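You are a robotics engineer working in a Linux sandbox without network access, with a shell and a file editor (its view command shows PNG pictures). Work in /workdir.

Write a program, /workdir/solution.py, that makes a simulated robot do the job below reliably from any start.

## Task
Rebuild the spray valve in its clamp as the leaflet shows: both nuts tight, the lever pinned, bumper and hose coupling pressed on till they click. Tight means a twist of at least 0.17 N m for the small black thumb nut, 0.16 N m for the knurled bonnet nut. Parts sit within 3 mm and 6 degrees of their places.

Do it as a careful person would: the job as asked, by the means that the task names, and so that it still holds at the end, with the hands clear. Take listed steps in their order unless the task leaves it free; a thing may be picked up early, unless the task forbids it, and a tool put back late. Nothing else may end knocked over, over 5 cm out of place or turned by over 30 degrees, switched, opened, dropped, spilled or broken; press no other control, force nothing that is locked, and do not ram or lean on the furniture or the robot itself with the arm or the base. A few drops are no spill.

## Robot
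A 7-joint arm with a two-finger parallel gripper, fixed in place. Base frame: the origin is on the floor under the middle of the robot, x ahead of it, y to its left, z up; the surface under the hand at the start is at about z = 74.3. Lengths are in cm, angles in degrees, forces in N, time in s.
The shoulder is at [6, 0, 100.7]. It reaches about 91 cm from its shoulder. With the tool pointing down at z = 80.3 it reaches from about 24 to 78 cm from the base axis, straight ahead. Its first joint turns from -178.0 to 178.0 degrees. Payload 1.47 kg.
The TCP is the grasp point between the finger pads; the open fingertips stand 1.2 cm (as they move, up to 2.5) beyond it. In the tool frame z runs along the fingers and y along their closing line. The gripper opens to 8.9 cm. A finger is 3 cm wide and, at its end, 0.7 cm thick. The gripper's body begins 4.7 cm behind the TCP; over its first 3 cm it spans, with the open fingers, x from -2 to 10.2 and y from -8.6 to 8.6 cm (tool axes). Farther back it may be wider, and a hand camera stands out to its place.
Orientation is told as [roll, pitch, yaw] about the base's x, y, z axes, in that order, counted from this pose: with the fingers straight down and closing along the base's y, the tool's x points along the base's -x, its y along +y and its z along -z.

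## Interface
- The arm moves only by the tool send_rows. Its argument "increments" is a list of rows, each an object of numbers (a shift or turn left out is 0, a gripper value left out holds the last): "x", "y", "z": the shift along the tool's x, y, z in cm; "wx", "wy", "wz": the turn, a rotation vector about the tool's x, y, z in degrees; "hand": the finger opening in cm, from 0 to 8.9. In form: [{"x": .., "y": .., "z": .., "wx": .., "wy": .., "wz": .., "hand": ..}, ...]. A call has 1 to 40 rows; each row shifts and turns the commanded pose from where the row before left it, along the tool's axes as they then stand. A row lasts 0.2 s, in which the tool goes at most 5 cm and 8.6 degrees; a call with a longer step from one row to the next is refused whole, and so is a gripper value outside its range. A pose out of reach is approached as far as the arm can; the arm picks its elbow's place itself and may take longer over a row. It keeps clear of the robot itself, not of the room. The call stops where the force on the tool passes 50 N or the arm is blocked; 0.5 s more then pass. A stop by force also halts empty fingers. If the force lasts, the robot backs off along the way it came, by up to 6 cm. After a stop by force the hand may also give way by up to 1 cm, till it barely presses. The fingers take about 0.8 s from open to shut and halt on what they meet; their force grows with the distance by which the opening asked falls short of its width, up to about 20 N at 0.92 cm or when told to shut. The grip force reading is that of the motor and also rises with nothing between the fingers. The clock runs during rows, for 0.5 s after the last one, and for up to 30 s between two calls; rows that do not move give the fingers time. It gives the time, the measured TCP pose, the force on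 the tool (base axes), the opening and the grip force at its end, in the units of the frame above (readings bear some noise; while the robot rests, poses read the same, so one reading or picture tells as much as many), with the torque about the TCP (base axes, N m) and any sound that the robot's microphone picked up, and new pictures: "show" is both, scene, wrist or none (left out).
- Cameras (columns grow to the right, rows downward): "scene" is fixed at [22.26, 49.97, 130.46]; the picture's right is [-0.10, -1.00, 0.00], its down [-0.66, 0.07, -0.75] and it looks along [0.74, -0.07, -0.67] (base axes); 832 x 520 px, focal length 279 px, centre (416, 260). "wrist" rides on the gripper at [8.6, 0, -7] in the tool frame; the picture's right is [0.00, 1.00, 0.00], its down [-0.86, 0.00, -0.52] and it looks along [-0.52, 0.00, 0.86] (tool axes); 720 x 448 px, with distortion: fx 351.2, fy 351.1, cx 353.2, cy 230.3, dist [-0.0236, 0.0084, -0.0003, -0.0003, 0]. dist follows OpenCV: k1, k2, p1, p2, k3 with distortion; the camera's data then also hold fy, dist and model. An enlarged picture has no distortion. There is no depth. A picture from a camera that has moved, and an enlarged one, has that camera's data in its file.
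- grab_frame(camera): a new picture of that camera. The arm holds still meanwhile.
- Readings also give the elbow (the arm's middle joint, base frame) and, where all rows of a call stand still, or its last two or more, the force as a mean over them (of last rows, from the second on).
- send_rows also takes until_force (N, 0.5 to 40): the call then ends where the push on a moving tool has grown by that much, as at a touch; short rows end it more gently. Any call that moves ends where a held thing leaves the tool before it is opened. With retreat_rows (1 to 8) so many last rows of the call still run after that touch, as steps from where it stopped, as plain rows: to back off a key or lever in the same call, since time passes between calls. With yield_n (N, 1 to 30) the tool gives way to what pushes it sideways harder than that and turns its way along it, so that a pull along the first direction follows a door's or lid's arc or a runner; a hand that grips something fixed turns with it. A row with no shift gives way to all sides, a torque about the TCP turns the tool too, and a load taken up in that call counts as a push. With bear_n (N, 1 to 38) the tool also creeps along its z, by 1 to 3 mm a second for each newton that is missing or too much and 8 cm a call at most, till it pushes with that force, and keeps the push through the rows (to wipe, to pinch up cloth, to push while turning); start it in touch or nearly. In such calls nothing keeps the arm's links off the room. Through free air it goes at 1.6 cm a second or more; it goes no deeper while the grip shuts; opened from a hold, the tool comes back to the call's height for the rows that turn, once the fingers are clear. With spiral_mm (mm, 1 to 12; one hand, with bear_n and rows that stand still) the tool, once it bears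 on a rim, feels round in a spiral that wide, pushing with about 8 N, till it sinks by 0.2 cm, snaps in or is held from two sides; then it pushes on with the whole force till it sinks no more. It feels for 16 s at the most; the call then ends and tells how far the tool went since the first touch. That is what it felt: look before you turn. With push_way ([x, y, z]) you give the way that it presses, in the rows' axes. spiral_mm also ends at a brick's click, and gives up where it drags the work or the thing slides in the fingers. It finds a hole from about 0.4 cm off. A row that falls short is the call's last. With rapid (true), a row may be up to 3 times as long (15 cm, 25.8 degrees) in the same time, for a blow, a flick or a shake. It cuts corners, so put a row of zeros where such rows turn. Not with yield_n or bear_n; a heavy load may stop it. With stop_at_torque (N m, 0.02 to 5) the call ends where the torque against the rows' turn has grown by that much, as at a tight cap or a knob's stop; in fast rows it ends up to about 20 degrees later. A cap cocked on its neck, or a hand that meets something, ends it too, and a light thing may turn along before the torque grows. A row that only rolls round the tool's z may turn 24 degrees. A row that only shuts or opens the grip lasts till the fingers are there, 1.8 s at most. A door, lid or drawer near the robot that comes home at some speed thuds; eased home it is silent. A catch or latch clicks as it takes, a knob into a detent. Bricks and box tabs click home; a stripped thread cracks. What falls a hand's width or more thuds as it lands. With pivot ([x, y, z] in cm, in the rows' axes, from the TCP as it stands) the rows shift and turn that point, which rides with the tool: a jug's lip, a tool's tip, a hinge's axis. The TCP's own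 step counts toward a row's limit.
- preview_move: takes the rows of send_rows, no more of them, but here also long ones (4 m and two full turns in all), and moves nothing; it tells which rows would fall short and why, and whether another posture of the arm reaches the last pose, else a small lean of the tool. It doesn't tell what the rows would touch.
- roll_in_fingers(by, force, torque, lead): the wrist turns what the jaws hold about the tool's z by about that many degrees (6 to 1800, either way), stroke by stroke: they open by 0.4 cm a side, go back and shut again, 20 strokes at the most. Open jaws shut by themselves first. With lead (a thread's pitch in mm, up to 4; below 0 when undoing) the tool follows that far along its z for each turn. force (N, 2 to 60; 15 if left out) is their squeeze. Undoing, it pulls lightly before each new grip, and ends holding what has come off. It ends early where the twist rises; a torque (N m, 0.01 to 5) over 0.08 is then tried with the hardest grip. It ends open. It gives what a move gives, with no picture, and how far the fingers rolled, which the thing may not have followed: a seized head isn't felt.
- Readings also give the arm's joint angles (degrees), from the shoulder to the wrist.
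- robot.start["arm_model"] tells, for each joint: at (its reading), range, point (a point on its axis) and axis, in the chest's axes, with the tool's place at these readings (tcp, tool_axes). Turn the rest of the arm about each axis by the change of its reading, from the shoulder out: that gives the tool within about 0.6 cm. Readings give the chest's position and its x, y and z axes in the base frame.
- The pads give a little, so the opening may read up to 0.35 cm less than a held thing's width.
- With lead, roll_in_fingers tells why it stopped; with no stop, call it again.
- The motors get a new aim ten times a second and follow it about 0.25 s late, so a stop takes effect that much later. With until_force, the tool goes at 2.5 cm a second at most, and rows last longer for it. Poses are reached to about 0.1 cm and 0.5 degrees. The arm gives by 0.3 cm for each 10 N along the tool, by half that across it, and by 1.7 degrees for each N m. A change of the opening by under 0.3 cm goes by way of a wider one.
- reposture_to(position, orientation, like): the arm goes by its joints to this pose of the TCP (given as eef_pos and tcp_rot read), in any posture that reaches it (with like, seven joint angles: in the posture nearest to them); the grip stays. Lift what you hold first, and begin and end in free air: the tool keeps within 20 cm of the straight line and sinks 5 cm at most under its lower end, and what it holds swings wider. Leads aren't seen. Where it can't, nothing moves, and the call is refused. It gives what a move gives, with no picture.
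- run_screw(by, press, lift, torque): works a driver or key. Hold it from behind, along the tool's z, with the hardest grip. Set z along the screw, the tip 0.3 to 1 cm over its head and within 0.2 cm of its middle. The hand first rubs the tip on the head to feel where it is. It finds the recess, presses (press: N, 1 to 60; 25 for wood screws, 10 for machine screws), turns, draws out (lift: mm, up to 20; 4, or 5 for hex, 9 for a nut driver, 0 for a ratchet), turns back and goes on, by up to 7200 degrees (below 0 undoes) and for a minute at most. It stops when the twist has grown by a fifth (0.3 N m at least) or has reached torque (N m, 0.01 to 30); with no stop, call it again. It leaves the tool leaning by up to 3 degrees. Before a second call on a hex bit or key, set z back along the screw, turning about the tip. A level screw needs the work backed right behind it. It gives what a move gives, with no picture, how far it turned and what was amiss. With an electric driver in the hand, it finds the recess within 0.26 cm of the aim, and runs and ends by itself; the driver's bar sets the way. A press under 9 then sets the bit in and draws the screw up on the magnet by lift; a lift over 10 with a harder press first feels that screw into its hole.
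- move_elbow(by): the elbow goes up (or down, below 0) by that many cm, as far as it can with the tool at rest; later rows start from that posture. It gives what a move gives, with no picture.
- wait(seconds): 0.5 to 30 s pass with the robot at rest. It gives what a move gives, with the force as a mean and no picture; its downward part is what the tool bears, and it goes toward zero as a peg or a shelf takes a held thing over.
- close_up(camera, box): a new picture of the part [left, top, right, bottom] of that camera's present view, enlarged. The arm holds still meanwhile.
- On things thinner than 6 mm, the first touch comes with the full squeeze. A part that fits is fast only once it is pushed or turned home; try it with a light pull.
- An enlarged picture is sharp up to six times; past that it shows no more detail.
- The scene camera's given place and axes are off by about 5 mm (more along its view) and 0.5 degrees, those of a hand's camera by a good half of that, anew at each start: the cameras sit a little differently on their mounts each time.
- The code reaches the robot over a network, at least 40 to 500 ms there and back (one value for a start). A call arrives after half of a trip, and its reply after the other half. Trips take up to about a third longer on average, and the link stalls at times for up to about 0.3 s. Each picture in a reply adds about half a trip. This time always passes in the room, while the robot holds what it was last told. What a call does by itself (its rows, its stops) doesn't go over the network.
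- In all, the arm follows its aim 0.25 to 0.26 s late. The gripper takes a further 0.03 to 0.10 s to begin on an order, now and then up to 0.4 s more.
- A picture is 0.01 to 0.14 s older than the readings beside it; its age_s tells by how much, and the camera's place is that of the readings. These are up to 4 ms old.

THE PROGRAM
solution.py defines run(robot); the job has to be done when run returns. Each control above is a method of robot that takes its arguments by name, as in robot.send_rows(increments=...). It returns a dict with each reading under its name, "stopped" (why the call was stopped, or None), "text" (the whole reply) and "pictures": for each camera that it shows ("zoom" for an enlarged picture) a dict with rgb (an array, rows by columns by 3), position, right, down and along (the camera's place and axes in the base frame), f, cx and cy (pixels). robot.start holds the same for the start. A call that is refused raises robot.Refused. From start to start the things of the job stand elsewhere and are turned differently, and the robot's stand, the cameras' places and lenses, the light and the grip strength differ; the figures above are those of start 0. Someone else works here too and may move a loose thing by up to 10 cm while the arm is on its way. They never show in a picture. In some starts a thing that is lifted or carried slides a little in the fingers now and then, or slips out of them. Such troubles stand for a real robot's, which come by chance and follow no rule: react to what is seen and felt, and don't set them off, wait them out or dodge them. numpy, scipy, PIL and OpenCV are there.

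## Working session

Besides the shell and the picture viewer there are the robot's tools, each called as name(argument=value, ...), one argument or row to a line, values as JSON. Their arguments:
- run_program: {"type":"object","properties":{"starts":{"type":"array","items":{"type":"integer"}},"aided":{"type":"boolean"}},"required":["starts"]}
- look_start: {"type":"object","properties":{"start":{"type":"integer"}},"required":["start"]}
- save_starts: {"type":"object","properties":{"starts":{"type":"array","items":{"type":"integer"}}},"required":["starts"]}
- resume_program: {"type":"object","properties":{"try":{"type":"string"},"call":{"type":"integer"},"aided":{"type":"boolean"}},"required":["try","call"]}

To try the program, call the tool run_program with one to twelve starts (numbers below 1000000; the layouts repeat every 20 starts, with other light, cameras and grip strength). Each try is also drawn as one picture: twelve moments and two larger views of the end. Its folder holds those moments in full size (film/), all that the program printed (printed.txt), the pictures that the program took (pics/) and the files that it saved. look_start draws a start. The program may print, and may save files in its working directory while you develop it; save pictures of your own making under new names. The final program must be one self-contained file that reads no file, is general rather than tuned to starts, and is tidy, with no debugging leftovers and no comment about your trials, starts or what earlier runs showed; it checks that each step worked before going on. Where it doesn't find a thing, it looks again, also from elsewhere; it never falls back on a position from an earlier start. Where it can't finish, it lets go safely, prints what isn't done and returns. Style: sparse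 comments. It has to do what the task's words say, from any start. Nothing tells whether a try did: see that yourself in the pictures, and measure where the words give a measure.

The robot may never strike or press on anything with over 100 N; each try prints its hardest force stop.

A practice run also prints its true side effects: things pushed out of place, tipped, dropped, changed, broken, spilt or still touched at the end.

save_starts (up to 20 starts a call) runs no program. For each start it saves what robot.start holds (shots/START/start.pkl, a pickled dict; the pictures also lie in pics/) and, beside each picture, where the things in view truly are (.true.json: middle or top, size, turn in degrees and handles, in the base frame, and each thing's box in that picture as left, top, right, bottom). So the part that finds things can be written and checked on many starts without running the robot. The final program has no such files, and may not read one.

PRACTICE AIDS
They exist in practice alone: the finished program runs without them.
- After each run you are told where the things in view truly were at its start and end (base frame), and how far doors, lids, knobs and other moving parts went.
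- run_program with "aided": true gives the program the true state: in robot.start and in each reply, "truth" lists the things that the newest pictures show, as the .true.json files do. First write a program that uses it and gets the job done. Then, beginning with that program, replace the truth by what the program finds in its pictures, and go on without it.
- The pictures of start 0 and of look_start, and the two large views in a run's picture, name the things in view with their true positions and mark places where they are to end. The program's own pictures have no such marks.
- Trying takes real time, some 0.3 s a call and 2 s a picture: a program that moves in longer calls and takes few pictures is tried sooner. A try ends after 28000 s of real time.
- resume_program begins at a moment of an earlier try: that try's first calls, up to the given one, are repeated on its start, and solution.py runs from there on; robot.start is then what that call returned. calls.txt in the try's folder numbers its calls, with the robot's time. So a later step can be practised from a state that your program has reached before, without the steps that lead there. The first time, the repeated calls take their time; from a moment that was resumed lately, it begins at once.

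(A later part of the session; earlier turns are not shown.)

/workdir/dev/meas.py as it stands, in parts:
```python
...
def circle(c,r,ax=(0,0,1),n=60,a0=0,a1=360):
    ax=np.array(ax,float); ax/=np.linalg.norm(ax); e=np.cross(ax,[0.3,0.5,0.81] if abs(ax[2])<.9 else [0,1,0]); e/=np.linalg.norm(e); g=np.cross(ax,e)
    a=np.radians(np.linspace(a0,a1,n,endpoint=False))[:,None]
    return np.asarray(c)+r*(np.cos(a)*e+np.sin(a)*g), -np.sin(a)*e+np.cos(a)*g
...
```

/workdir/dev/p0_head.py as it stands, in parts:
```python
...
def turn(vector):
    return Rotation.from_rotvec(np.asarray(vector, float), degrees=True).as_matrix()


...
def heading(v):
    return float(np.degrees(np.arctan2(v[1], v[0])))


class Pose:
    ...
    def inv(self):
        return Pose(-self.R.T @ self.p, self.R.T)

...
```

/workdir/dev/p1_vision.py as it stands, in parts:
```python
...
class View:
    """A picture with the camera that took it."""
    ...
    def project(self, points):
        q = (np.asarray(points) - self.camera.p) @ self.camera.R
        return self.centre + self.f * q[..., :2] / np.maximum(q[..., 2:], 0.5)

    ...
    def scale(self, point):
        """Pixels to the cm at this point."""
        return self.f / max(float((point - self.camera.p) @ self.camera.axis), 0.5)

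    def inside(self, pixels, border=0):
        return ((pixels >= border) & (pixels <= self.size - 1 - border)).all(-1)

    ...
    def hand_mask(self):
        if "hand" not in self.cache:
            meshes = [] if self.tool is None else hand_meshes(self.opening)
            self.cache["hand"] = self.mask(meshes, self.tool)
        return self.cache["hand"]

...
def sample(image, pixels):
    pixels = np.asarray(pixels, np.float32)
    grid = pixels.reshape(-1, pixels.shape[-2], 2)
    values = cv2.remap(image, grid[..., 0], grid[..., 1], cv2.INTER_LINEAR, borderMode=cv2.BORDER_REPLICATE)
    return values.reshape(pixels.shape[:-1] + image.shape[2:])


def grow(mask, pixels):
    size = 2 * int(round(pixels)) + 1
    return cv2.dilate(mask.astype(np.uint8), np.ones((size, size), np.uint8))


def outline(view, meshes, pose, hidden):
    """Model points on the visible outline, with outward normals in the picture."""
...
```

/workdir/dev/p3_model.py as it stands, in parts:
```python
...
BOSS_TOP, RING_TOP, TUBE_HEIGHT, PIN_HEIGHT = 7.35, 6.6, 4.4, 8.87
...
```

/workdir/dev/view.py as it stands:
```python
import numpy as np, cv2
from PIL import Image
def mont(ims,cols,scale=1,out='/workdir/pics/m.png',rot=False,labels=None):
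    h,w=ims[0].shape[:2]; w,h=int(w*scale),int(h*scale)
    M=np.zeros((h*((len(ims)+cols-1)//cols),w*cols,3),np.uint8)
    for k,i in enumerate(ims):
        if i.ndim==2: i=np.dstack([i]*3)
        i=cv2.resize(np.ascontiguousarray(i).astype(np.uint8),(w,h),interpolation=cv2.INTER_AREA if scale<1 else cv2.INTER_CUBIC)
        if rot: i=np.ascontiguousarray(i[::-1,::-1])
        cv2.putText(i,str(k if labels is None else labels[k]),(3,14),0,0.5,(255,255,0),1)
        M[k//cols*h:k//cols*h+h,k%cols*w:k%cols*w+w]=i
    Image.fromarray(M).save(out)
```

run_program(
  starts=[0,1,2,3,4,5,6,7,8,9,10,11],
  aided=true,
)

```text
start 0: the program ran to its end; ended at 70 s after 35 calls; force stops 0; side effects: none; picture: runs/013_start0/film.png
truly, at the start (base frame, cm): face gasket middle [33.4, 38.5, 74.5], turned -72.0 degrees; spray face middle [46.7, 44.0, 74.7], turned -87.0 degrees; valve spring middle [66.8, 29.4, 75.2], turned 121.0 degrees; valve stem middle [35.0, 12.5, 75.4], turned 58.0 degrees; grip sleeve middle [56.8, 11.6, 75.6], turned 45.0 degrees; squeeze lever middle [63.6, 19.6, 74.9], turned 173.0 degrees; pivot pin middle [47.4, 14.1, 76.1], turned -45.0 degrees; small black thumb nut middle [40.7, 13.7, 74.9], turned -33.0 degrees; rubber bumper middle [38.6, 53.3, 75.5], turned 161.0 degrees; knurled bonnet nut middle [39.0, 35.0, 75.0], turned 99.0 degrees; hose coupling middle [52.3, 5.7, 75.5], turned -135.0 degrees
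truly, at the end (base frame, cm): face gasket middle [33.4, 38.5, 74.5], turned -72.0 degrees; spray face middle [46.7, 44.0, 74.7], turned -87.0 degrees; valve stem middle [35.0, 12.5, 75.4], turned 58.0 degrees; grip sleeve middle [56.8, 11.6, 75.6], turned 45.0 degrees; squeeze lever middle [63.6, 19.6, 74.9], turned 173.0 degrees; pivot pin middle [47.4, 14.1, 76.1], turned -45.0 degrees; small black thumb nut middle [40.7, 13.7, 74.9], turned -33.0 degrees; rubber bumper middle [38.6, 53.3, 75.5], turned 161.0 degrees; knurled bonnet nut middle [39.0, 35.0, 75.0], turned 99.0 degrees; hose coupling middle [52.3, 5.7, 75.5], turned -135.0 degrees
he [-0.08 -0.32  0.58  0.4   0.03 -0.18] 31 [0.01 0.02] 23

start 1: the program ran to its end; ended at 52 s after 32 calls; force stops 0; side effects: none; picture: runs/013_start1/film.png
truly, at the start (base frame, cm): face gasket middle [28.8, 44.3, 74.5], turned -53.0 degrees; spray face middle [39.4, 37.3, 74.7], turned 44.0 degrees; valve spring middle [32.2, 48.3, 75.2], turned 161.0 degrees; valve stem middle [46.8, 49.5, 75.7], turned 47.0 degrees; grip sleeve middle [49.7, 25.7, 75.6], turned 45.0 degrees; squeeze lever middle [59.2, 32.3, 74.9], turned 179.0 degrees; pivot pin middle [40.4, 28.3, 76.1], turned -45.0 degrees; small black thumb nut middle [28.2, 32.7, 74.9], turned 84.0 degrees; rubber bumper middle [33.8, 59.7, 75.5], turned 165.0 degrees; knurled bonnet nut middle [52.1, 43.7, 75.0], turned 12.0 degrees; hose coupling middle [45.2, 19.8, 75.5], turned -135.0 degrees
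truly, at the end (base frame, cm): face gasket middle [28.8, 44.3, 74.5], turned -53.0 degrees; spray face middle [39.4, 37.3, 74.7], turned 44.0 degrees; valve spring middle [32.2, 48.3, 75.2], turned 161.0 degrees; valve stem middle [46.8, 49.5, 75.7], turned 47.0 degrees; grip sleeve middle [49.7, 25.7, 75.6], turned 45.0 degrees; squeeze lever middle [59.2, 32.3, 74.9], turned 179.0 degrees; pivot pin middle [40.4, 28.3, 76.1], turned -45.0 degrees; small black thumb nut middle [28.2, 32.7, 74.9], turned 84.0 degrees; rubber bumper middle [33.8, 59.7, 75.5], turned 165.0 degrees; knurled bonnet nut middle [52.1, 43.7, 75.0], turned 12.0 degrees; hose coupling middle [45.2, 19.8, 75.5], turned -135.0 degrees; spray valve leaflet middle [59.3, 65.0, 87.3], turned -51.0 degrees
he [-0.06 -0.05  0.13  0.1   0.07 -0.02] 32 [0.02 0.08] 20

start 2: the program ran to its end; ended at 56 s after 32 calls; force stops 0; side effects: none; picture: runs/013_start2/film.png
truly, at the start (base frame, cm): face gasket middle [43.2, -5.5, 75.1], turned -82.0 degrees; spray face middle [46.5, -15.2, 74.7], turned 177.0 degrees; valve spring middle [52.0, -19.8, 75.2], turned -109.0 degrees; valve stem middle [50.3, -3.1, 75.7], turned 122.0 degrees; grip sleeve middle [48.4, -42.0, 75.6], turned 0.0 degrees; squeeze lever middle [60.5, -43.4, 74.9], turned -106.0 degrees; small black thumb nut middle [51.3, -27.1, 74.9], turned 143.0 degrees; rubber bumper middle [57.4, -7.9, 75.5], turned 140.0 degrees; knurled bonnet nut middle [66.1, -20.4, 75.0], turned -89.0 degrees; hose coupling middle [41.0, -42.9, 75.5], turned 180.0 degrees; rinse jet middle [58.4, 33.0, 75.0], turned -90.0 degrees
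truly, at the end (base frame, cm): face gasket middle [43.2, -5.5, 75.1], turned -82.0 degrees; spray face middle [46.5, -15.2, 74.7], turned 177.0 degrees; valve spring middle [52.0, -19.8, 75.2], turned -109.0 degrees; valve stem middle [50.3, -3.1, 75.7], turned 122.0 degrees; grip sleeve middle [48.4, -42.0, 75.6], turned 0.0 degrees; squeeze lever middle [60.5, -43.4, 74.9], turned -106.0 degrees; small black thumb nut middle [51.3, -27.1, 74.9], turned 143.0 degrees; rubber bumper middle [57.4, -7.9, 75.5], turned 140.0 degrees; knurled bonnet nut middle [66.1, -20.4, 75.0], turned -89.0 degrees; hose coupling middle [41.0, -42.9, 75.5], turned 180.0 degrees
he [-0.19  0.02  0.16  0.03  0.14 -0.07] 28 [0.01 0.03] 20

start 3: the program ran to its end; ended at 52 s after 32 calls; force stops 0; side effects: none; picture: runs/013_start3/film.png
truly, at the start (base frame, cm): face gasket middle [56.0, 0.0, 74.5], turned -98.0 degrees; spray face middle [45.9, 1.8, 74.7], turned 1.0 degrees; valve spring middle [73.8, -2.9, 75.2], turned -152.0 degrees; valve stem middle [76.7, 1.2, 75.7], turned -25.0 degrees; grip sleeve middle [58.4, -32.0, 75.6], turned 0.0 degrees; squeeze lever middle [62.3, -19.8, 74.9], turned 50.0 degrees; pivot pin middle [53.6, -23.5, 76.1], turned -90.0 degrees; small black thumb nut middle [73.3, -20.5, 74.9], turned -100.0 degrees; rubber bumper middle [67.6, 9.7, 75.5], turned -143.0 degrees; knurled bonnet nut middle [76.5, -31.7, 75.0], turned -84.0 degrees; hose coupling middle [50.9, -33.0, 75.5], turned 180.0 degrees
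truly, at the end (base frame, cm): face gasket middle [56.0, 0.0, 74.5], turned -98.0 degrees; spray face middle [45.9, 1.8, 74.7], turned 1.0 degrees; valve spring middle [73.8, -2.9, 75.2], turned -152.0 degrees; valve stem middle [76.7, 1.2, 75.7], turned -25.0 degrees; grip sleeve middle [58.4, -32.0, 75.6], turned 0.0 degrees; squeeze lever middle [62.3, -19.8, 74.9], turned 50.0 degrees; small black thumb nut middle [73.3, -20.5, 74.9], turned -100.0 degrees; rubber bumper middle [67.6, 9.7, 75.5], turned -143.0 degrees; knurled bonnet nut middle [76.5, -31.7, 75.0], turned -84.0 degrees
he [ 0.17  0.31  0.12 -0.15  0.14 -0.01] 31 [0.01 0.03] 20

start 4: the program ran to its end; ended at 55 s after 32 calls; force stops 0; side effects: none; picture: runs/013_start4/film.png
truly, at the start (base frame, cm): face gasket middle [45.2, 42.7, 74.5], turned -53.0 degrees; spray face middle [58.4, 19.1, 74.7], turned -39.0 degrees; valve spring middle [58.6, 45.3, 75.2], turned 82.0 degrees; valve stem middle [64.4, 22.2, 75.7], turned 6.0 degrees; grip sleeve middle [71.0, 11.6, 75.6], turned 45.0 degrees; squeeze lever middle [74.1, 18.7, 74.9], turned 103.0 degrees; pivot pin middle [61.6, 14.1, 76.1], turned -45.0 degrees; small black thumb nut middle [46.4, 34.2, 74.9], turned -13.0 degrees; rubber bumper middle [53.1, 30.3, 75.5], turned 17.0 degrees; knurled bonnet nut middle [44.4, 16.6, 74.7], turned 148.0 degrees; hose coupling middle [66.4, 5.7, 75.5], turned -135.0 degrees
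truly, at the end (base frame, cm): face gasket middle [45.2, 42.7, 74.5], turned -53.0 degrees; spray face middle [58.4, 19.1, 74.7], turned -39.0 degrees; valve spring middle [58.6, 45.3, 75.2], turned 82.0 degrees; valve stem middle [64.4, 22.2, 75.7], turned 6.0 degrees; grip sleeve middle [71.0, 11.6, 75.6], turned 45.0 degrees; squeeze lever middle [74.1, 18.7, 74.9], turned 103.0 degrees; pivot pin middle [61.6, 14.1, 76.1], turned -45.0 degrees; small black thumb nut middle [46.4, 34.2, 74.9], turned -13.0 degrees; rubber bumper middle [53.1, 30.3, 75.5], turned 17.0 degrees; knurled bonnet nut middle [44.4, 16.6, 74.7], turned 148.0 degrees; hose coupling middle [66.4, 5.7, 75.5], turned -135.0 degrees
he [ 0.12 -0.23  0.   -0.19  0.13  0.2 ] 31 [0.02 0.03] 20

start 5: the program ran to its end; ended at 69 s after 32 calls; force stops 0; side effects: none; picture: runs/013_start5/film.png
truly, at the start (base frame, cm): face gasket middle [28.2, 42.9, 74.5], turned -19.0 degrees; spray face middle [32.8, 60.7, 74.7], turned 150.0 degrees; valve spring middle [47.3, 50.0, 75.2], turned -61.0 degrees; valve stem middle [35.8, 36.5, 75.7], turned -25.0 degrees; grip sleeve middle [49.7, 18.6, 75.6], turned 45.0 degrees; squeeze lever middle [62.5, 29.4, 74.9], turned -8.0 degrees; pivot pin middle [40.4, 21.2, 76.1], turned -45.0 degrees; small black thumb nut middle [53.8, 23.7, 74.9], turned -50.0 degrees; rubber bumper middle [38.1, 52.6, 75.5], turned -124.0 degrees; knurled bonnet nut middle [33.0, 18.9, 75.0], turned -70.0 degrees; hose coupling middle [45.2, 12.7, 75.5], turned -135.0 degrees; spray valve leaflet middle [64.0, 56.0, 87.3], turned -50.0 degrees
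truly, at the end (base frame, cm): face gasket middle [28.2, 42.9, 74.5], turned -19.0 degrees; spray face middle [32.8, 60.7, 74.7], turned 150.0 degrees; valve spring middle [47.3, 50.0, 75.2], turned -61.0 degrees; valve stem middle [35.8, 36.5, 75.7], turned -25.0 degrees; grip sleeve middle [49.7, 18.6, 75.6], turned 45.0 degrees; squeeze lever middle [62.5, 29.4, 74.9], turned -8.0 degrees; small black thumb nut middle [53.8, 23.7, 74.9], turned -50.0 degrees; rubber bumper middle [38.1, 52.6, 75.5], turned -124.0 degrees; knurled bonnet nut middle [33.0, 18.9, 75.0], turned -70.0 degrees
he [ 0.12  0.05  0.33  0.04 -0.06 -0.09] 30 [0.02 0.06] 20

start 6: the program ran to its end; ended at 59 s after 36 calls; force stops 0; side effects: none; picture: runs/013_start6/film.png
truly, at the start (base frame, cm): face gasket middle [46.7, -8.4, 74.5], turned -73.0 degrees; spray face middle [67.8, -19.6, 74.7], turned 119.0 degrees; valve spring middle [55.6, 3.3, 74.9], turned 146.0 degrees; valve stem middle [32.6, -39.2, 75.4], turned 161.0 degrees; grip sleeve middle [48.4, -42.0, 75.6], turned 0.0 degrees; squeeze lever middle [51.7, -27.6, 74.9], turned 67.0 degrees; pivot pin middle [43.6, -33.5, 76.1], turned -90.0 degrees; small black thumb nut middle [34.5, -9.3, 74.6], turned -19.0 degrees; rubber bumper middle [61.8, -1.8, 75.5], turned 18.0 degrees; knurled bonnet nut middle [52.4, -58.5, 74.7], turned 127.0 degrees; hose coupling middle [41.0, -42.9, 75.5], turned 180.0 degrees
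truly, at the end (base frame, cm): face gasket middle [46.7, -8.4, 74.5], turned -73.0 degrees; spray face middle [67.8, -19.6, 74.7], turned 119.0 degrees; valve spring middle [55.6, 3.3, 74.9], turned 146.0 degrees; valve stem middle [32.6, -39.2, 75.4], turned 161.0 degrees; grip sleeve middle [48.4, -42.0, 75.6], turned 0.0 degrees; squeeze lever middle [51.7, -27.6, 74.9], turned 67.0 degrees; small black thumb nut middle [34.5, -9.3, 74.6], turned -19.0 degrees; rubber bumper middle [61.8, -1.8, 75.5], turned 18.0 degrees; hose coupling middle [41.0, -42.9, 75.5], turned 180.0 degrees
he [-0.03 -0.04  0.75 -0.17 -0.07 -0.  ] 28 [0.01 0.04] 24

start 7: the program ran to its end; ended at 56 s after 32 calls; force stops 0; side effects: none; picture: runs/013_start7/film.png
truly, at the start (base frame, cm): face gasket middle [35.6, 39.2, 75.3], turned -45.0 degrees; spray face middle [52.6, 21.4, 74.7], turned -50.0 degrees; valve spring middle [47.7, 16.8, 74.9], turned 54.0 degrees; valve stem middle [54.2, 7.7, 75.4], turned -164.0 degrees; grip sleeve middle [67.4, 15.1, 75.6], turned 45.0 degrees; squeeze lever middle [75.5, 11.5, 74.6], turned -141.0 degrees; pivot pin middle [58.1, 17.7, 76.1], turned -45.0 degrees; small black thumb nut middle [41.3, 34.1, 74.9], turned -124.0 degrees; rubber bumper middle [57.9, 50.1, 75.5], turned -129.0 degrees; knurled bonnet nut middle [53.1, 29.4, 75.0], turned 24.0 degrees; hose coupling middle [62.9, 9.2, 75.5], turned -135.0 degrees
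truly, at the end (base frame, cm): face gasket middle [35.6, 39.2, 75.3], turned -45.0 degrees; spray face middle [52.6, 21.4, 74.7], turned -50.0 degrees; valve spring middle [47.7, 16.8, 74.9], turned 54.0 degrees; squeeze lever middle [75.5, 11.5, 74.6], turned -141.0 degrees; small black thumb nut middle [41.3, 34.1, 74.9], turned -124.0 degrees; rubber bumper middle [57.9, 50.1, 75.5], turned -129.0 degrees; knurled bonnet nut middle [53.1, 29.4, 75.0], turned 24.0 degrees; spray valve leaflet middle [74.5, 53.9, 87.3], turned -45.0 degrees
he [ 0.09 -0.12  0.02  0.26  0.05  0.21] 31 [0.01 0.03] 20

start 8: the program ran to its end; ended at 63 s after 34 calls; force stops 0; side effects: none; picture: runs/013_start8/film.png
truly, at the start (base frame, cm): face gasket middle [40.5, 39.9, 74.5], turned -18.0 degrees; spray face middle [66.1, 43.4, 74.7], turned -65.0 degrees; valve spring middle [28.1, 43.1, 74.9], turned -67.0 degrees; valve stem middle [56.9, 50.7, 75.7], turned 107.0 degrees; grip sleeve middle [67.4, 22.2, 75.6], turned 45.0 degrees; squeeze lever middle [55.4, 33.8, 74.9], turned -126.0 degrees; pivot pin middle [58.1, 24.8, 76.1], turned -45.0 degrees; small black thumb nut middle [49.1, 35.6, 74.9], turned 158.0 degrees; rubber bumper middle [43.0, 50.1, 75.5], turned 32.0 degrees; knurled bonnet nut middle [56.0, 16.3, 74.9], turned 58.0 degrees; hose coupling middle [62.9, 16.3, 75.5], turned -135.0 degrees
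truly, at the end (base frame, cm): face gasket middle [40.5, 39.9, 74.5], turned -18.0 degrees; spray face middle [66.1, 43.4, 74.7], turned -65.0 degrees; valve spring middle [28.1, 43.1, 74.9], turned -67.0 degrees; valve stem middle [56.9, 50.7, 75.7], turned 107.0 degrees; grip sleeve middle [67.4, 22.2, 75.6], turned 45.0 degrees; squeeze lever middle [55.4, 33.8, 74.9], turned -126.0 degrees; small black thumb nut middle [49.1, 35.6, 74.9], turned 158.0 degrees; rubber bumper middle [43.0, 50.1, 75.5], turned 32.0 degrees; knurled bonnet nut middle [56.0, 16.3, 74.9], turned 58.0 degrees; hose coupling middle [62.9, 16.3, 75.5], turned -135.0 degrees
he [-0.15 -0.33 -0.75 -0.01 -0.16 -0.08] 31 [0.01 0.03] 20

start 9: the program ran to its end; ended at 57 s after 35 calls; force stops 0; side effects: none; picture: runs/013_start9/film.png
truly, at the start (base frame, cm): face gasket middle [46.5, 33.2, 75.0], turned -51.0 degrees; spray face middle [41.5, 16.7, 74.4], turned 102.0 degrees; valve spring middle [55.7, 33.2, 75.2], turned 165.0 degrees; valve stem middle [67.0, 39.5, 75.7], turned -15.0 degrees; grip sleeve middle [74.5, 8.0, 75.6], turned 45.0 degrees; squeeze lever middle [85.3, 9.1, 74.6], turned 100.0 degrees; pivot pin middle [65.1, 10.6, 76.1], turned -45.0 degrees; small black thumb nut middle [58.0, 28.2, 74.9], turned 120.0 degrees; rubber bumper middle [69.4, 16.9, 75.5], turned -52.0 degrees; knurled bonnet nut middle [51.2, 40.8, 75.0], turned 33.0 degrees; hose coupling middle [69.9, 2.1, 75.5], turned -135.0 degrees
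truly, at the end (base frame, cm): face gasket middle [46.5, 33.2, 75.0], turned -51.0 degrees; spray face middle [41.5, 16.7, 74.4], turned 102.0 degrees; valve spring middle [55.7, 33.2, 75.2], turned 165.0 degrees; valve stem middle [67.0, 39.5, 75.7], turned -15.0 degrees; grip sleeve middle [74.5, 8.0, 75.6], turned 45.0 degrees; squeeze lever middle [85.3, 9.1, 74.6], turned 100.0 degrees; pivot pin middle [65.1, 10.6, 76.1], turned -45.0 degrees; small black thumb nut middle [58.0, 28.2, 74.9], turned 120.0 degrees; rubber bumper middle [69.4, 16.9, 75.5], turned -52.0 degrees; knurled bonnet nut middle [51.2, 40.8, 75.0], turned 33.0 degrees; hose coupling middle [69.9, 2.1, 75.5], turned -135.0 degrees
he [ 0.2  -0.   -0.37  0.13  0.36 -0.29] 32 [0.01 0.04] 23

start 10: the program ran to its end; ended at 51 s after 32 calls; force stops 0; side effects: none; picture: runs/013_start10/film.png
truly, at the start (base frame, cm): face gasket middle [42.2, -13.4, 74.5], turned -95.0 degrees; spray face middle [50.8, -29.6, 74.7], turned -85.0 degrees; valve spring middle [34.9, -48.3, 74.9], turned 36.0 degrees; valve stem middle [54.3, -40.7, 75.7], turned -67.0 degrees; grip sleeve middle [48.4, -47.0, 75.6], turned 0.0 degrees; squeeze lever middle [48.3, -16.5, 74.9], turned 88.0 degrees; pivot pin middle [43.6, -38.5, 76.1], turned -90.0 degrees; small black thumb nut middle [37.1, -6.2, 74.9], turned -167.0 degrees; rubber bumper middle [65.1, -8.7, 75.5], turned 102.0 degrees; knurled bonnet nut middle [68.0, -17.8, 75.0], turned 109.0 degrees; hose coupling middle [41.0, -47.9, 75.5], turned 180.0 degrees
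truly, at the end (base frame, cm): face gasket middle [42.2, -13.4, 74.5], turned -95.0 degrees; spray face middle [50.8, -29.6, 74.7], turned -85.0 degrees; valve spring middle [34.9, -48.3, 74.9], turned 36.0 degrees; valve stem middle [54.3, -40.7, 75.7], turned -67.0 degrees; grip sleeve middle [48.4, -47.0, 75.6], turned 0.0 degrees; squeeze lever middle [48.3, -16.5, 74.9], turned 88.0 degrees; pivot pin middle [43.6, -38.5, 76.1], turned -90.0 degrees; small black thumb nut middle [37.1, -6.2, 74.9], turned -167.0 degrees; rubber bumper middle [65.1, -8.7, 75.5], turned 102.0 degrees; knurled bonnet nut middle [68.0, -17.8, 75.0], turned 109.0 degrees; hose coupling middle [41.0, -47.9, 75.5], turned 180.0 degrees
he [ 0.05 -0.05  0.04  0.24 -0.25  0.03] 27 [0.01 0.03] 20

start 11: the program ran to its end; ended at 65 s after 32 calls; force stops 0; side effects: none; picture: runs/013_start11/film.png
truly, at the start (base frame, cm): face gasket middle [25.2, 35.2, 75.3], turned -49.0 degrees; spray face middle [23.3, 27.3, 74.6], turned 144.0 degrees; valve spring middle [47.4, 7.5, 75.2], turned -171.0 degrees; valve stem middle [40.4, 7.8, 75.4], turned 156.0 degrees; grip sleeve middle [56.8, 11.6, 75.6], turned 45.0 degrees; squeeze lever middle [68.3, 16.3, 74.9], turned -71.0 degrees; pivot pin middle [47.4, 14.1, 76.1], turned -45.0 degrees; small black thumb nut middle [35.3, 35.4, 74.9], turned 174.0 degrees; rubber bumper middle [32.3, 42.0, 75.5], turned -127.0 degrees; knurled bonnet nut middle [49.3, 27.5, 75.0], turned -127.0 degrees; hose coupling middle [52.3, 5.7, 75.5], turned -135.0 degrees; rinse jet middle [10.9, 71.7, 75.0], turned -45.0 degrees; rinse jet middle [15.1, 75.9, 75.0], turned -45.0 degrees; brass thumb nut middle [21.5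, 80.2, 75.0], turned -45.0 degrees; thin rinse arm middle [-1.1, 72.4, 75.3], turned -45.0 degrees
truly, at the end (base frame, cm): face gasket middle [25.2, 35.2, 75.3], turned -49.0 degrees; spray face middle [23.3, 27.3, 74.6], turned 144.0 degrees; valve spring middle [47.4, 7.5, 75.2], turned -171.0 degrees; valve stem middle [40.4, 7.8, 75.4], turned 156.0 degrees; grip sleeve middle [56.8, 11.6, 75.6], turned 45.0 degrees; squeeze lever middle [68.3, 16.3, 74.9], turned -71.0 degrees; small black thumb nut middle [35.3, 35.4, 74.9], turned 174.0 degrees; rubber bumper middle [32.3, 42.0, 75.5], turned -127.0 degrees; knurled bonnet nut middle [49.3, 27.5, 75.0], turned -127.0 degrees; hose coupling middle [52.3, 5.7, 75.5], turned -135.0 degrees; spray valve leaflet middle [65.2, 49.5, 87.3], turned -46.0 degrees
he [ 0.08 -0.24 -0.08 -0.02  0.31 -0.14] 29 [0.01 0.05] 20
```

run_program(
  starts=[12,13,14,15,16,17,18,19],
  aided=true,
)

```text
start 12: the program ran to its end; ended at 67 s after 35 calls; force stops 0; side effects: none; picture: runs/014_start12/film.png
truly, at the start (base frame, cm): face gasket middle [43.7, 42.5, 74.5], turned -35.0 degrees; spray face middle [49.9, 22.2, 74.7], turned -137.0 degrees; valve spring middle [52.9, 15.1, 74.9], turned -103.0 degrees; valve stem middle [50.2, 45.8, 75.7], turned 133.0 degrees; grip sleeve middle [67.4, 22.2, 75.6], turned 45.0 degrees; squeeze lever middle [66.3, 38.2, 74.9], turned 61.0 degrees; pivot pin middle [58.1, 24.8, 76.1], turned -45.0 degrees; small black thumb nut middle [26.4, 41.1, 74.6], turned 1.0 degrees; rubber bumper middle [54.6, 61.5, 75.5], turned 25.0 degrees; knurled bonnet nut middle [34.3, 32.7, 74.7], turned 166.0 degrees; hose coupling middle [62.9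, 16.3, 75.5], turned -135.0 degrees
truly, at the end (base frame, cm): face gasket middle [43.7, 42.5, 74.5], turned -35.0 degrees; spray face middle [49.9, 22.2, 74.7], turned -137.0 degrees; valve stem middle [50.2, 45.8, 75.7], turned 133.0 degrees; grip sleeve middle [67.4, 22.2, 75.6], turned 45.0 degrees; squeeze lever middle [66.3, 38.2, 74.9], turned 61.0 degrees; small black thumb nut middle [26.4, 41.1, 74.6], turned 1.0 degrees; rubber bumper middle [54.6, 61.5, 75.5], turned 25.0 degrees; knurled bonnet nut middle [34.3, 32.7, 74.7], turned 166.0 degrees; hose coupling middle [62.9, 16.3, 75.5], turned -135.0 degrees
he [ 0.09  0.08 -0.63 -0.14  0.06  0.19] 34 [0.01 0.03] 23

start 13: the program ran to its end; ended at 58 s after 36 calls; force stops 0; side effects: none; picture: runs/014_start13/film.png
truly, at the start (base frame, cm): face gasket middle [54.9, -12.2, 74.5], turned -75.0 degrees; spray face middle [54.3, -41.9, 74.7], turned -180.0 degrees; valve spring middle [65.4, -53.5, 75.2], turned 174.0 degrees; valve stem middle [69.2, -36.9, 75.7], turned 109.0 degrees; grip sleeve middle [53.4, -52.0, 75.6], turned 0.0 degrees; squeeze lever middle [54.6, -23.8, 74.9], turned 79.0 degrees; pivot pin middle [48.6, -43.5, 76.1], turned -90.0 degrees; small black thumb nut middle [73.4, -20.6, 74.9], turned 71.0 degrees; rubber bumper middle [40.3, -22.9, 75.4], turned -58.0 degrees; knurled bonnet nut middle [38.5, -32.5, 74.7], turned 8.0 degrees; hose coupling middle [46.0, -52.9, 75.5], turned 180.0 degrees
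truly, at the end (base frame, cm): face gasket middle [54.9, -12.2, 74.5], turned -75.0 degrees; spray face middle [54.3, -41.9, 74.7], turned -180.0 degrees; valve spring middle [65.4, -53.5, 75.2], turned 174.0 degrees; valve stem middle [69.2, -36.9, 75.7], turned 109.0 degrees; grip sleeve middle [53.4, -52.0, 75.6], turned 0.0 degrees; squeeze lever middle [54.6, -23.8, 74.9], turned 79.0 degrees; pivot pin middle [48.6, -43.5, 76.1], turned -90.0 degrees; small black thumb nut middle [73.4, -20.6, 74.9], turned 71.0 degrees; rubber bumper middle [40.3, -22.9, 75.4], turned -58.0 degrees; knurled bonnet nut middle [38.5, -32.5, 74.7], turned 8.0 degrees; hose coupling middle [46.0, -52.9, 75.5], turned 180.0 degrees
he [-0.6  -0.16 -0.32 -0.02  0.13 -0.03] 32 [0.01 0.03] 23

start 14: the program ran to its end; ended at 60 s after 32 calls; force stops 0; side effects: none; picture: runs/014_start14/film.png
truly, at the start (base frame, cm): face gasket middle [46.4, 29.7, 74.5], turned -31.0 degrees; spray face middle [55.5, 29.3, 74.7], turned 52.0 degrees; valve spring middle [47.5, 21.3, 75.2], turned -173.0 degrees; valve stem middle [48.6, 41.8, 75.7], turned 67.0 degrees; grip sleeve middle [71.0, 11.6, 75.6], turned 45.0 degrees; squeeze lever middle [75.8, 33.5, 74.9], turned -39.0 degrees; pivot pin middle [61.6, 14.1, 76.1], turned -45.0 degrees; small black thumb nut middle [54.0, 13.1, 74.9], turned -60.0 degrees; rubber bumper middle [34.9, 28.1, 75.4], turned -90.0 degrees; knurled bonnet nut middle [60.2, 43.1, 75.0], turned -16.0 degrees; hose coupling middle [66.4, 5.7, 75.5], turned -135.0 degrees
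truly, at the end (base frame, cm): face gasket middle [46.4, 29.7, 74.5], turned -31.0 degrees; spray face middle [55.5, 29.3, 74.7], turned 52.0 degrees; valve spring middle [47.5, 21.3, 75.2], turned -173.0 degrees; valve stem middle [48.6, 41.8, 75.7], turned 67.0 degrees; grip sleeve middle [71.0, 11.6, 75.6], turned 45.0 degrees; squeeze lever middle [75.8, 33.5, 74.9], turned -39.0 degrees; pivot pin middle [61.6, 14.1, 76.1], turned -45.0 degrees; small black thumb nut middle [54.0, 13.1, 74.9], turned -60.0 degrees; rubber bumper middle [34.9, 28.1, 75.4], turned -90.0 degrees; knurled bonnet nut middle [60.2, 43.1, 75.0], turned -16.0 degrees; hose coupling middle [66.4, 5.7, 75.5], turned -135.0 degrees
he [-0.08  0.01 -0.06  0.01  0.28 -0.29] 30 [0.01 0.02] 20

start 15: the program ran to its end; ended at 59 s after 35 calls; force stops 0; side effects: none; picture: runs/014_start15/film.png
truly, at the start (base frame, cm): face gasket middle [37.1, 40.3, 75.2], turned -43.0 degrees; spray face middle [65.5, 36.4, 74.7], turned 38.0 degrees; valve spring middle [44.8, 48.7, 75.2], turned 149.0 degrees; valve stem middle [42.5, 43.6, 75.7], turned -139.0 degrees; grip sleeve middle [67.4, 15.1, 75.6], turned 45.0 degrees; squeeze lever middle [66.5, 1.5, 74.6], turned -109.0 degrees; pivot pin middle [58.1, 17.7, 76.1], turned -45.0 degrees; small black thumb nut middle [51.2, 26.3, 74.9], turned 135.0 degrees; rubber bumper middle [47.0, 35.9, 75.5], turned -118.0 degrees; knurled bonnet nut middle [43.7, 18.8, 74.7], turned 90.0 degrees; hose coupling middle [62.9, 9.2, 75.5], turned -135.0 degrees
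truly, at the end (base frame, cm): face gasket middle [37.1, 40.3, 75.2], turned -43.0 degrees; spray face middle [65.5, 36.4, 74.7], turned 38.0 degrees; valve spring middle [44.8, 48.7, 75.2], turned 149.0 degrees; valve stem middle [42.5, 43.6, 75.7], turned -139.0 degrees; grip sleeve middle [67.4, 15.1, 75.6], turned 45.0 degrees; squeeze lever middle [66.5, 1.5, 74.6], turned -109.0 degrees; pivot pin middle [58.1, 17.7, 76.1], turned -45.0 degrees; small black thumb nut middle [51.2, 26.3, 74.9], turned 135.0 degrees; rubber bumper middle [47.0, 35.9, 75.5], turned -118.0 degrees; knurled bonnet nut middle [43.7, 18.8, 74.7], turned 90.0 degrees; hose coupling middle [62.9, 9.2, 75.5], turned -135.0 degrees
he [-0.08 -0.23 -0.58  0.15  0.1  -0.08] 31 [0.01 0.03] 23

start 16: the program ran to its end; ended at 63 s after 32 calls; force stops 0; side effects: none; picture: runs/014_start16/film.png
truly, at the start (base frame, cm): face gasket middle [50.7, -2.4, 74.5], turned -106.0 degrees; spray face middle [63.7, -27.3, 74.7], turned 127.0 degrees; valve spring middle [54.9, -32.9, 75.2], turned -28.0 degrees; valve stem middle [65.9, -0.6, 75.7], turned -162.0 degrees; grip sleeve middle [48.4, -42.0, 75.6], turned 0.0 degrees; squeeze lever middle [59.4, -40.1, 74.9], turned 157.0 degrees; pivot pin middle [43.6, -33.5, 76.1], turned -90.0 degrees; small black thumb nut middle [33.2, -6.1, 74.6], turned 72.0 degrees; rubber bumper middle [66.8, -17.8, 75.5], turned 179.0 degrees; knurled bonnet nut middle [48.6, -20.6, 75.0], turned -159.0 degrees; hose coupling middle [41.0, -42.9, 75.5], turned 180.0 degrees
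truly, at the end (base frame, cm): face gasket middle [50.7, -2.4, 74.5], turned -106.0 degrees; spray face middle [63.7, -27.3, 74.7], turned 127.0 degrees; valve spring middle [54.9, -32.9, 75.2], turned -28.0 degrees; valve stem middle [65.9, -0.6, 75.7], turned -162.0 degrees; grip sleeve middle [48.4, -42.0, 75.6], turned 0.0 degrees; squeeze lever middle [59.4, -40.1, 74.9], turned 157.0 degrees; pivot pin middle [43.6, -33.5, 76.1], turned -90.0 degrees; small black thumb nut middle [33.2, -6.1, 74.6], turned 72.0 degrees; rubber bumper middle [66.8, -17.8, 75.5], turned 179.0 degrees; knurled bonnet nut middle [48.6, -20.6, 75.0], turned -159.0 degrees; hose coupling middle [41.0, -42.9, 75.5], turned 180.0 degrees
he [-0.26  0.12 -0.33  0.25  0.4   0.01] 29 [0.01 0.03] 20

start 17: the program ran to its end; ended at 57 s after 32 calls; force stops 0; side effects: none; picture: runs/014_start17/film.png
truly, at the start (base frame, cm): face gasket middle [35.6, 39.2, 75.3], turned -45.0 degrees; spray face middle [30.0, 33.4, 74.4], turned -7.0 degrees; grip sleeve middle [67.4, 15.1, 75.6], turned 45.0 degrees; squeeze lever middle [53.7, 24.7, 74.9], turned -109.0 degrees; pivot pin middle [58.1, 17.7, 76.1], turned -45.0 degrees; small black thumb nut middle [47.9, 43.6, 74.9], turned -53.0 degrees; rubber bumper middle [44.5, 37.2, 75.5], turned -124.0 degrees; knurled bonnet nut middle [60.1, 13.6, 75.0], turned -76.0 degrees; hose coupling middle [62.9, 9.2, 75.5], turned -135.0 degrees
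truly, at the end (base frame, cm): face gasket middle [35.6, 39.2, 75.3], turned -45.0 degrees; spray face middle [30.0, 33.4, 74.4], turned -7.0 degrees; valve spring middle [44.7, 48.3, 75.2], turned -114.0 degrees; grip sleeve middle [67.4, 15.1, 75.6], turned 45.0 degrees; squeeze lever middle [53.7, 24.7, 74.9], turned -109.0 degrees; small black thumb nut middle [47.9, 43.6, 74.9], turned -53.0 degrees; rubber bumper middle [44.5, 37.2, 75.5], turned -124.0 degrees; knurled bonnet nut middle [60.1, 13.6, 75.0], turned -76.0 degrees; hose coupling middle [62.9, 9.2, 75.5], turned -135.0 degrees
he [ 0.11 -0.04  0.64  0.25 -0.   -0.23] 29 [0.01 0.05] 20

start 18: the program ran to its end; ended at 56 s after 32 calls; force stops 0; side effects: none; picture: runs/014_start18/film.png
truly, at the start (base frame, cm): face gasket middle [55.3, 6.8, 74.5], turned -104.0 degrees; spray face middle [40.9, -2.2, 74.7], turned -26.0 degrees; valve spring middle [68.7, -3.2, 75.2], turned 81.0 degrees; valve stem middle [65.2, 3.4, 75.7], turned -176.0 degrees; grip sleeve middle [53.4, -27.0, 75.6], turned 0.0 degrees; squeeze lever middle [66.4, -27.3, 74.9], turned 139.0 degrees; pivot pin middle [48.6, -18.5, 76.1], turned -90.0 degrees; small black thumb nut middle [54.0, -4.9, 74.9], turned -137.0 degrees; rubber bumper middle [39.2, 14.9, 75.4], turned 69.0 degrees; knurled bonnet nut middle [39.5, -15.5, 74.7], turned -174.0 degrees; hose coupling middle [46.0, -27.9, 75.5], turned 180.0 degrees
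truly, at the end (base frame, cm): face gasket middle [55.3, 6.8, 74.5], turned -104.0 degrees; spray face middle [40.9, -2.2, 74.7], turned -26.0 degrees; valve spring middle [68.7, -3.2, 75.2], turned 81.0 degrees; valve stem middle [65.2, 3.4, 75.7], turned -176.0 degrees; grip sleeve middle [53.4, -27.0, 75.6], turned 0.0 degrees; squeeze lever middle [66.4, -27.3, 74.9], turned 139.0 degrees; pivot pin middle [48.6, -18.5, 76.1], turned -90.0 degrees; small black thumb nut middle [54.0, -4.9, 74.9], turned -137.0 degrees; rubber bumper middle [39.2, 14.9, 75.4], turned 69.0 degrees; knurled bonnet nut middle [39.5, -15.5, 74.7], turned -174.0 degrees; hose coupling middle [46.0, -27.9, 75.5], turned 180.0 degrees
he [-0.1  -0.18 -0.11  0.09 -0.25  0.18] 29 [0.02 0.07] 20

start 19: the program ran to its end; ended at 66 s after 32 calls; force stops 0; side effects: none; picture: runs/014_start19/film.png
truly, at the start (base frame, cm): face gasket middle [41.2, -12.8, 75.3], turned -87.0 degrees; spray face middle [63.4, -28.6, 74.7], turned 27.0 degrees; valve spring middle [36.1, -47.1, 74.9], turned -76.0 degrees; valve stem middle [55.1, -40.2, 75.7], turned -120.0 degrees; grip sleeve middle [48.4, -52.0, 75.6], turned 0.0 degrees; squeeze lever middle [35.8, -33.6, 74.7], turned -120.0 degrees; pivot pin middle [43.6, -43.5, 76.1], turned -90.0 degrees; small black thumb nut middle [44.8, -36.6, 74.9], turned 109.0 degrees; rubber bumper middle [36.1, -22.0, 75.5], turned 164.0 degrees; knurled bonnet nut middle [50.6, -27.9, 75.0], turned 162.0 degrees; hose coupling middle [41.0, -52.9, 75.5], turned 180.0 degrees
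truly, at the end (base frame, cm): face gasket middle [41.2, -12.8, 75.3], turned -87.0 degrees; spray face middle [63.4, -28.6, 74.7], turned 27.0 degrees; valve spring middle [36.1, -47.1, 74.9], turned -76.0 degrees; valve stem middle [55.1, -40.2, 75.7], turned -120.0 degrees; grip sleeve middle [48.4, -52.0, 75.6], turned 0.0 degrees; squeeze lever middle [35.8, -33.6, 74.7], turned -120.0 degrees; pivot pin middle [43.6, -43.5, 76.1], turned -90.0 degrees; small black thumb nut middle [44.8, -36.6, 74.9], turned 109.0 degrees; rubber bumper middle [36.1, -22.0, 75.5], turned 164.0 degrees; knurled bonnet nut middle [50.6, -27.9, 75.0], turned 162.0 degrees; hose coupling middle [41.0, -52.9, 75.5], turned 180.0 degrees
he [-0.32  0.33 -0.23  0.12 -0.1  -0.32] 27 [0.01 0.03] 20
```

```bash
cd /workdir/dev; cat > lib.py <<'E'
import pickle,sys,glob,json
for _f in sorted(glob.glob('/workdir/dev/p[0-9]_*.py')): exec(compile(open(_f).read(),_f,'exec'))
from view import mont
np.set_printoptions(precision=3,suppress=True,linewidth=170)
def unpack(d): return View(d,Pose(*d['cam']),Pose(*d['tool']),d['opening'],d['bal'])
def show(view,items=(),gam=.8,crop=None):
    im=(255*(view.rgb.clip(0,255)/255.)**gam).astype(np.uint8)
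    for meshes,pose in items:
        pts,_=outline(view,meshes,pose,np.zeros(im.shape[:2],np.uint8))
        for q in view.project(pose(pts)):
            cv2.circle(im,(int(q[0]*16),int(q[1]*16)),18,(255,0,255),-1,cv2.LINE_AA,4)
    return im
def survey(k):
    d=pickle.load(open(sorted(glob.glob(f'/workdir/runs/01[34]_start{k}/survey.pkl'))[-1],'rb'))
    return Pose(*d['valve']),[unpack(v) for v in d['views']],d
def truths(k):
    th={}
    for c in ('scene','wrist'):
        for t in json.load(open(f'/workdir/shots/{k}/pics/000_{c}.true.json'))['things']: th[t['name']]=t
    return th
E
cat > m7.py <<'E'
from lib import *
S=[];X0=[]
for k in range(20):
    V,_,d=survey(k); S.append([(Pose(p,R),i,q) for p,R,i,q in d['sights']]); X0.append(np.r_[V.p,heading(V.R[:,0]),d['he']])
def marks(g):
    return np.array([(g[0]*x,g[0]*y,BOSS_TOP) for x in (-1,1) for y in (-1,1)]+[(g[1],0,g[2]),(g[3],0,g[4])])
C=[(np.array([s.p for s,_,_ in s_]),np.array([s.R for s,_,_ in s_]),np.array([i for _,i,_ in s_]),np.array([q for _,_,q in s_])) for s_ in S]
def one(g,x,c):
    m=Pose(x[:3],turn(Z*x[3]))(marks(g))[c[2]]
    t=(np.einsum('nij,ni->nj',c[1],m-c[0])-x[4:7])@turn(x[7:10])
    return (t[:,:2]-t[:,2:]*c[3]).ravel()
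def res(p): return np.concatenate([one(p[:5],p[5+10*k:15+10*k],C[k]) for k in range(20)])/.02
r=least_squares(res,np.r_[.563,10,6.6,20.4,4.4,np.concatenate(X0)],loss='soft_l1')
print(r.x[:5],np.sqrt(np.mean(r.fun**2))*.02, np.sqrt(np.diag(np.linalg.inv(r.jac.T@r.jac)))[:15]*.6)
x=r.x[5:].reshape(20,10); print(x[:,2].round(2)); print((x[:,4:]-np.array(X0)[:,4:]).mean(0))
k=np.concatenate([np.repeat(c[2],2) for c in C]); print([round(float(np.sqrt(np.mean(r.fun[k==i]**2))*.02),4) for i in range(6)])
V,vs,d=survey(9); mont([show(v) for v in vs],3,.9)
E
python3 m7.py
```

```text
[ 0.565  9.995  6.602 20.362  4.435] 0.01179666816578292 [0.001 0.004 0.004 0.009 0.008 0.004 0.004 0.011 0.037 0.018 0.016 0.01  0.042 0.049 0.032]
[74.3  74.34 74.29 74.32 74.3  74.3  74.29 74.32 74.3  74.3  74.33 74.28 74.29 74.29 74.3  74.28 74.35 74.29 74.31 74.3 ]
[ 0.001 -0.011  0.008 -0.039 -0.004  0.   ]
[0.0133, 0.0104, 0.0124, 0.0121, 0.0107, 0.0122]
```

View /workdir/pics/m.png

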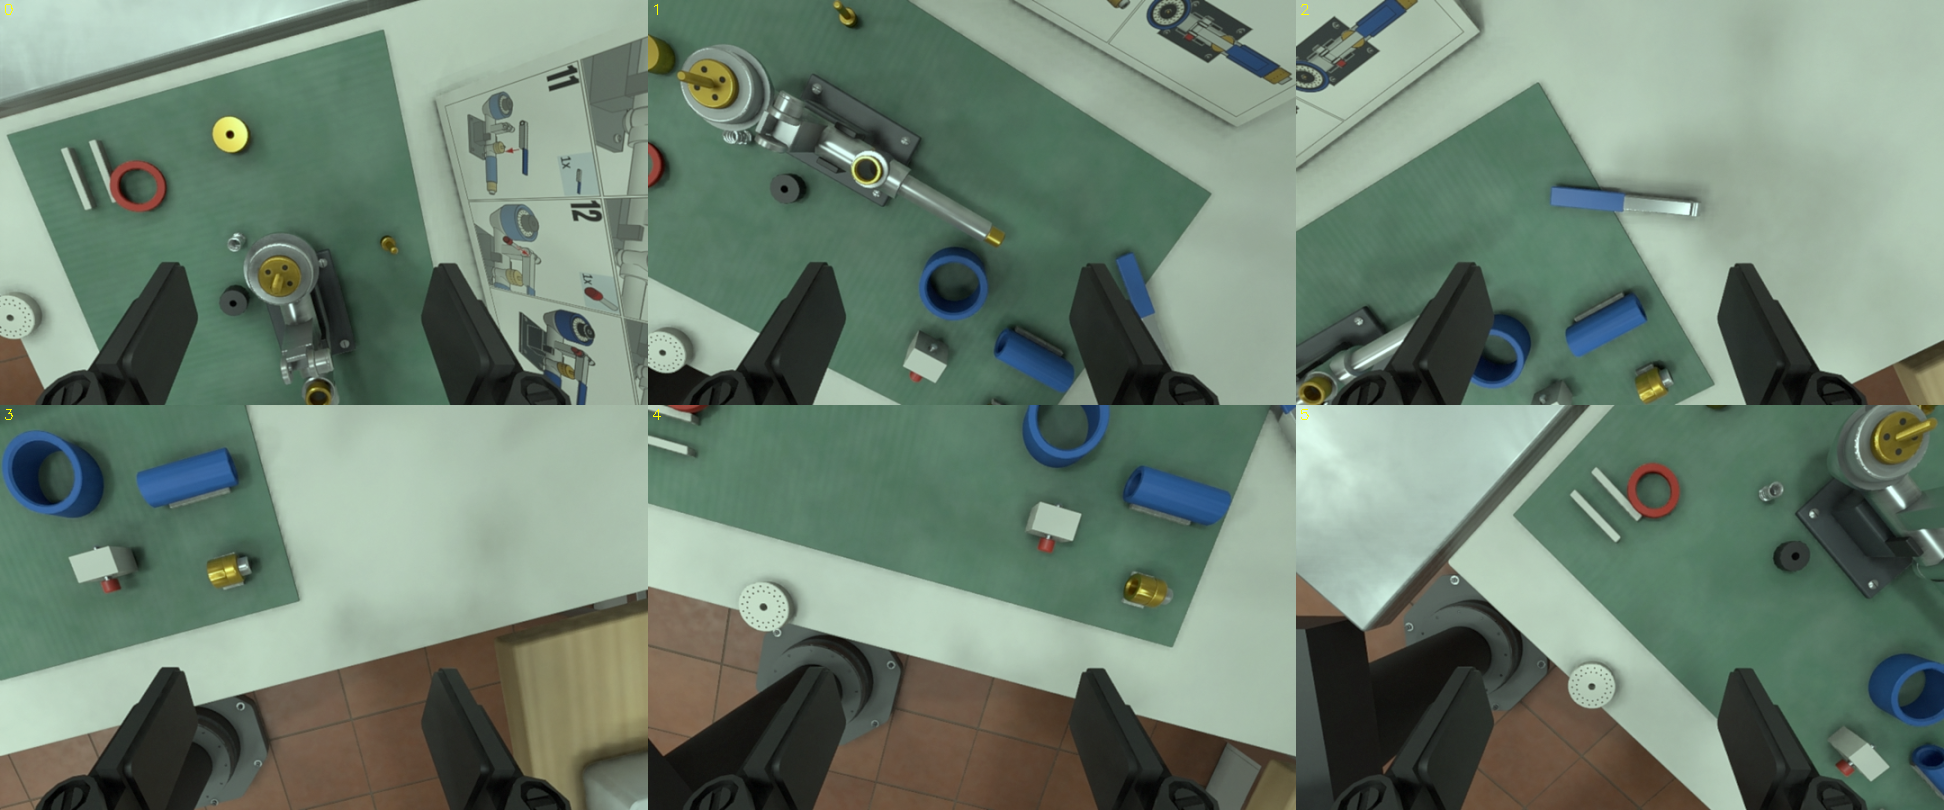

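```bash
cd /workdir/dev; cat > m8.py <<'E'
from lib import *
names={'face gasket':(1.8,.5),'rubber bumper':(2.55,2.5),'knurled bonnet nut':(.9,1.4),'small black thumb nut':(.8,1.2),'spray face':(.9,.9)}
rows={}
for k in range(20):
    V,vs,d=survey(k); T=truths(k)
    def med(P):
        out=[]
        for v in vs:
            px=v.project(P); ok=v.inside(px,3)&(sample(grow(v.hand_mask(),25),px)==0)
            if ok.sum()>len(P)/2: out.append(np.median(sample(v.rgb,px)[ok],0))
        return out
    g=lambda x0,x1,y0,y1:V(np.array([(x,y,0) for x in np.linspace(x0,x1,9) for y in np.linspace(y0,y1,9)]))
    rows.setdefault('table',[]).extend(med(g(37,45,-15,5)))
    rows.setdefault('mat',[]).extend(med(g(-5,15,-18,-6)))
    rows.setdefault('plate',[]).extend(med(g(2,10,-3,-2.2)+[0,0,.5]))
    for n,(r,h) in names.items():
        if n in T and T[n]['tilt']<2:
            a=np.linspace(0,6.28,20); rows.setdefault(n,[]).extend(med(np.array(T[n]['centre'])+np.c_[r*np.cos(a),r*np.sin(a),0*a+h/2]))
for n,r in rows.items():
    r=np.array(r); print(n,len(r),np.percentile(r,[3,50,97],axis=0).round(0).tolist(),'r/g',np.percentile(r[:,0]/r[:,1],[3,50,97]).round(2),'b/g',np.percentile(r[:,2]/r[:,1],[3,50,97]).round(2))
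print(np.array([survey(k)[2]['views'][0]['bal'] for k in range(20)]).round(2).T)
E
python3 m8.py
```

```text
table 28 [[120.0, 147.0, 124.0], [145.0, 171.0, 149.0], [183.0, 217.0, 189.0]] r/g [0.82 0.85 0.86] b/g [0.85 0.87 0.88]
mat 61 [[50.0, 84.0, 64.0], [65.0, 101.0, 79.0], [85.0, 130.0, 103.0]] r/g [0.55 0.64 0.66] b/g [0.75 0.78 0.8 ]
plate 58 [[33.0, 42.0, 41.0], [55.0, 71.0, 59.0], [78.0, 95.0, 87.0]] r/g [0.69 0.79 0.83] b/g [0.66 0.93 0.98]
face gasket 34 [[115.0, 45.0, 37.0], [141.0, 58.0, 48.0], [180.0, 71.0, 59.0]] r/g [2.22 2.47 2.67] b/g [0.8  0.83 0.85]
rubber bumper 25 [[31.0, 68.0, 112.0], [39.0, 79.0, 135.0], [54.0, 103.0, 169.0]] r/g [0.45 0.49 0.53] b/g [1.58 1.67 1.73]
knurled bonnet nut 34 [[82.0, 76.0, 22.0], [158.0, 150.0, 51.0], [226.0, 230.0, 120.0]] r/g [0.84 1.05 1.1 ] b/g [0.3  0.34 0.53]
small black thumb nut 47 [[34.0, 40.0, 37.0], [50.0, 59.0, 55.0], [71.0, 85.0, 78.0]] r/g [0.76 0.83 0.85] b/g [0.88 0.91 0.93]
spray face 37 [[134.0, 157.0, 136.0], [166.0, 198.0, 172.0], [198.0, 236.0, 205.0]] r/g [0.84 0.85 0.87] b/g [0.85 0.87 0.88]
[[0.76 0.87 0.87 1.05 0.75 0.89 0.58 0.85 0.74 0.93 0.79 0.79 0.78 0.93 0.65 0.86 0.76 0.9  0.67 0.76]
 [0.93 1.08 1.   1.21 0.95 1.08 0.74 1.05 0.9  1.09 0.99 0.97 0.92 1.08 0.81 1.04 0.84 1.11 0.8  0.96]
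 [0.81 1.   0.88 1.09 0.94 0.97 0.63 1.   0.79 1.04 0.92 0.96 0.83 0.95 0.77 0.95 0.72 1.09 0.73 0.93]]
```

```bash
cd /workdir/dev; sed -i 's/MAT_COLOUR = .*/MAT_COLOUR = np.array([74.0, 98.0, 84.0])/; s/^BOSS_TOP, RING_TOP, TUBE_HEIGHT, PIN_HEIGHT = .*/BOSS_TOP, RING_TOP, TUBE_HEIGHT, PIN_HEIGHT = 7.35, 6.6, 4.42, 8.87/; s/^BORE_X, FORK_X, NIPPLE_X = .*/BORE_X, FORK_X, NIPPLE_X = 10.0, 5.4, 20.36/; s/0.563/0.565/g' p3_model.py
python3 - <<'E'
s=open('lib.py').read()
s=s.replace("return Pose(*d['valve']),[unpack(v) for v in d['views']],d","return Pose(*d['valve']),[unpack(dict(v,bal=v['bal']*np.array([74/62,1,84/76]))) for v in d['views']],d")
open('lib.py','w').write(s)
E
cat > m9.py <<'E'
from lib import *
ims=[]
for k in (0,6,7,8,10,12,15,19,13,5):
    V,vs,d=survey(k); T=truths(k); c=np.array(T['valve spring']['centre'])
    o=sorted([v for v in vs if v.inside(v.project(c),20) and not v.hand_mask()[tuple(v.project(c).astype(int)[::-1])]],key=lambda v:-v.scale(c))[:2]
    for v in (o*2)[:2]:
        ims.append(cv2.getRectSubPix(show(v),(64,64),tuple(v.project(c))))
mont(ims,10,2.5,out='/workdir/pics/m2.png')
P=pickle.load(open('../runs/009_start6/data.pkl','rb'))
a=cv2.imread('/workdir/pics/m2.png')[...,::-1]
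mont([d['z']['rgb'] for d in P['valve spring'][:4]]+[d['z']['rgb'] for d in P['squeeze lever'][:4]],4,400/720)
b=cv2.imread('/workdir/pics/m.png')
cv2.imwrite('/workdir/pics/m.png',np.vstack([a[...,::-1],b[:,:1600]]))
E
python3 m9.py
```

```text
(no output)
```

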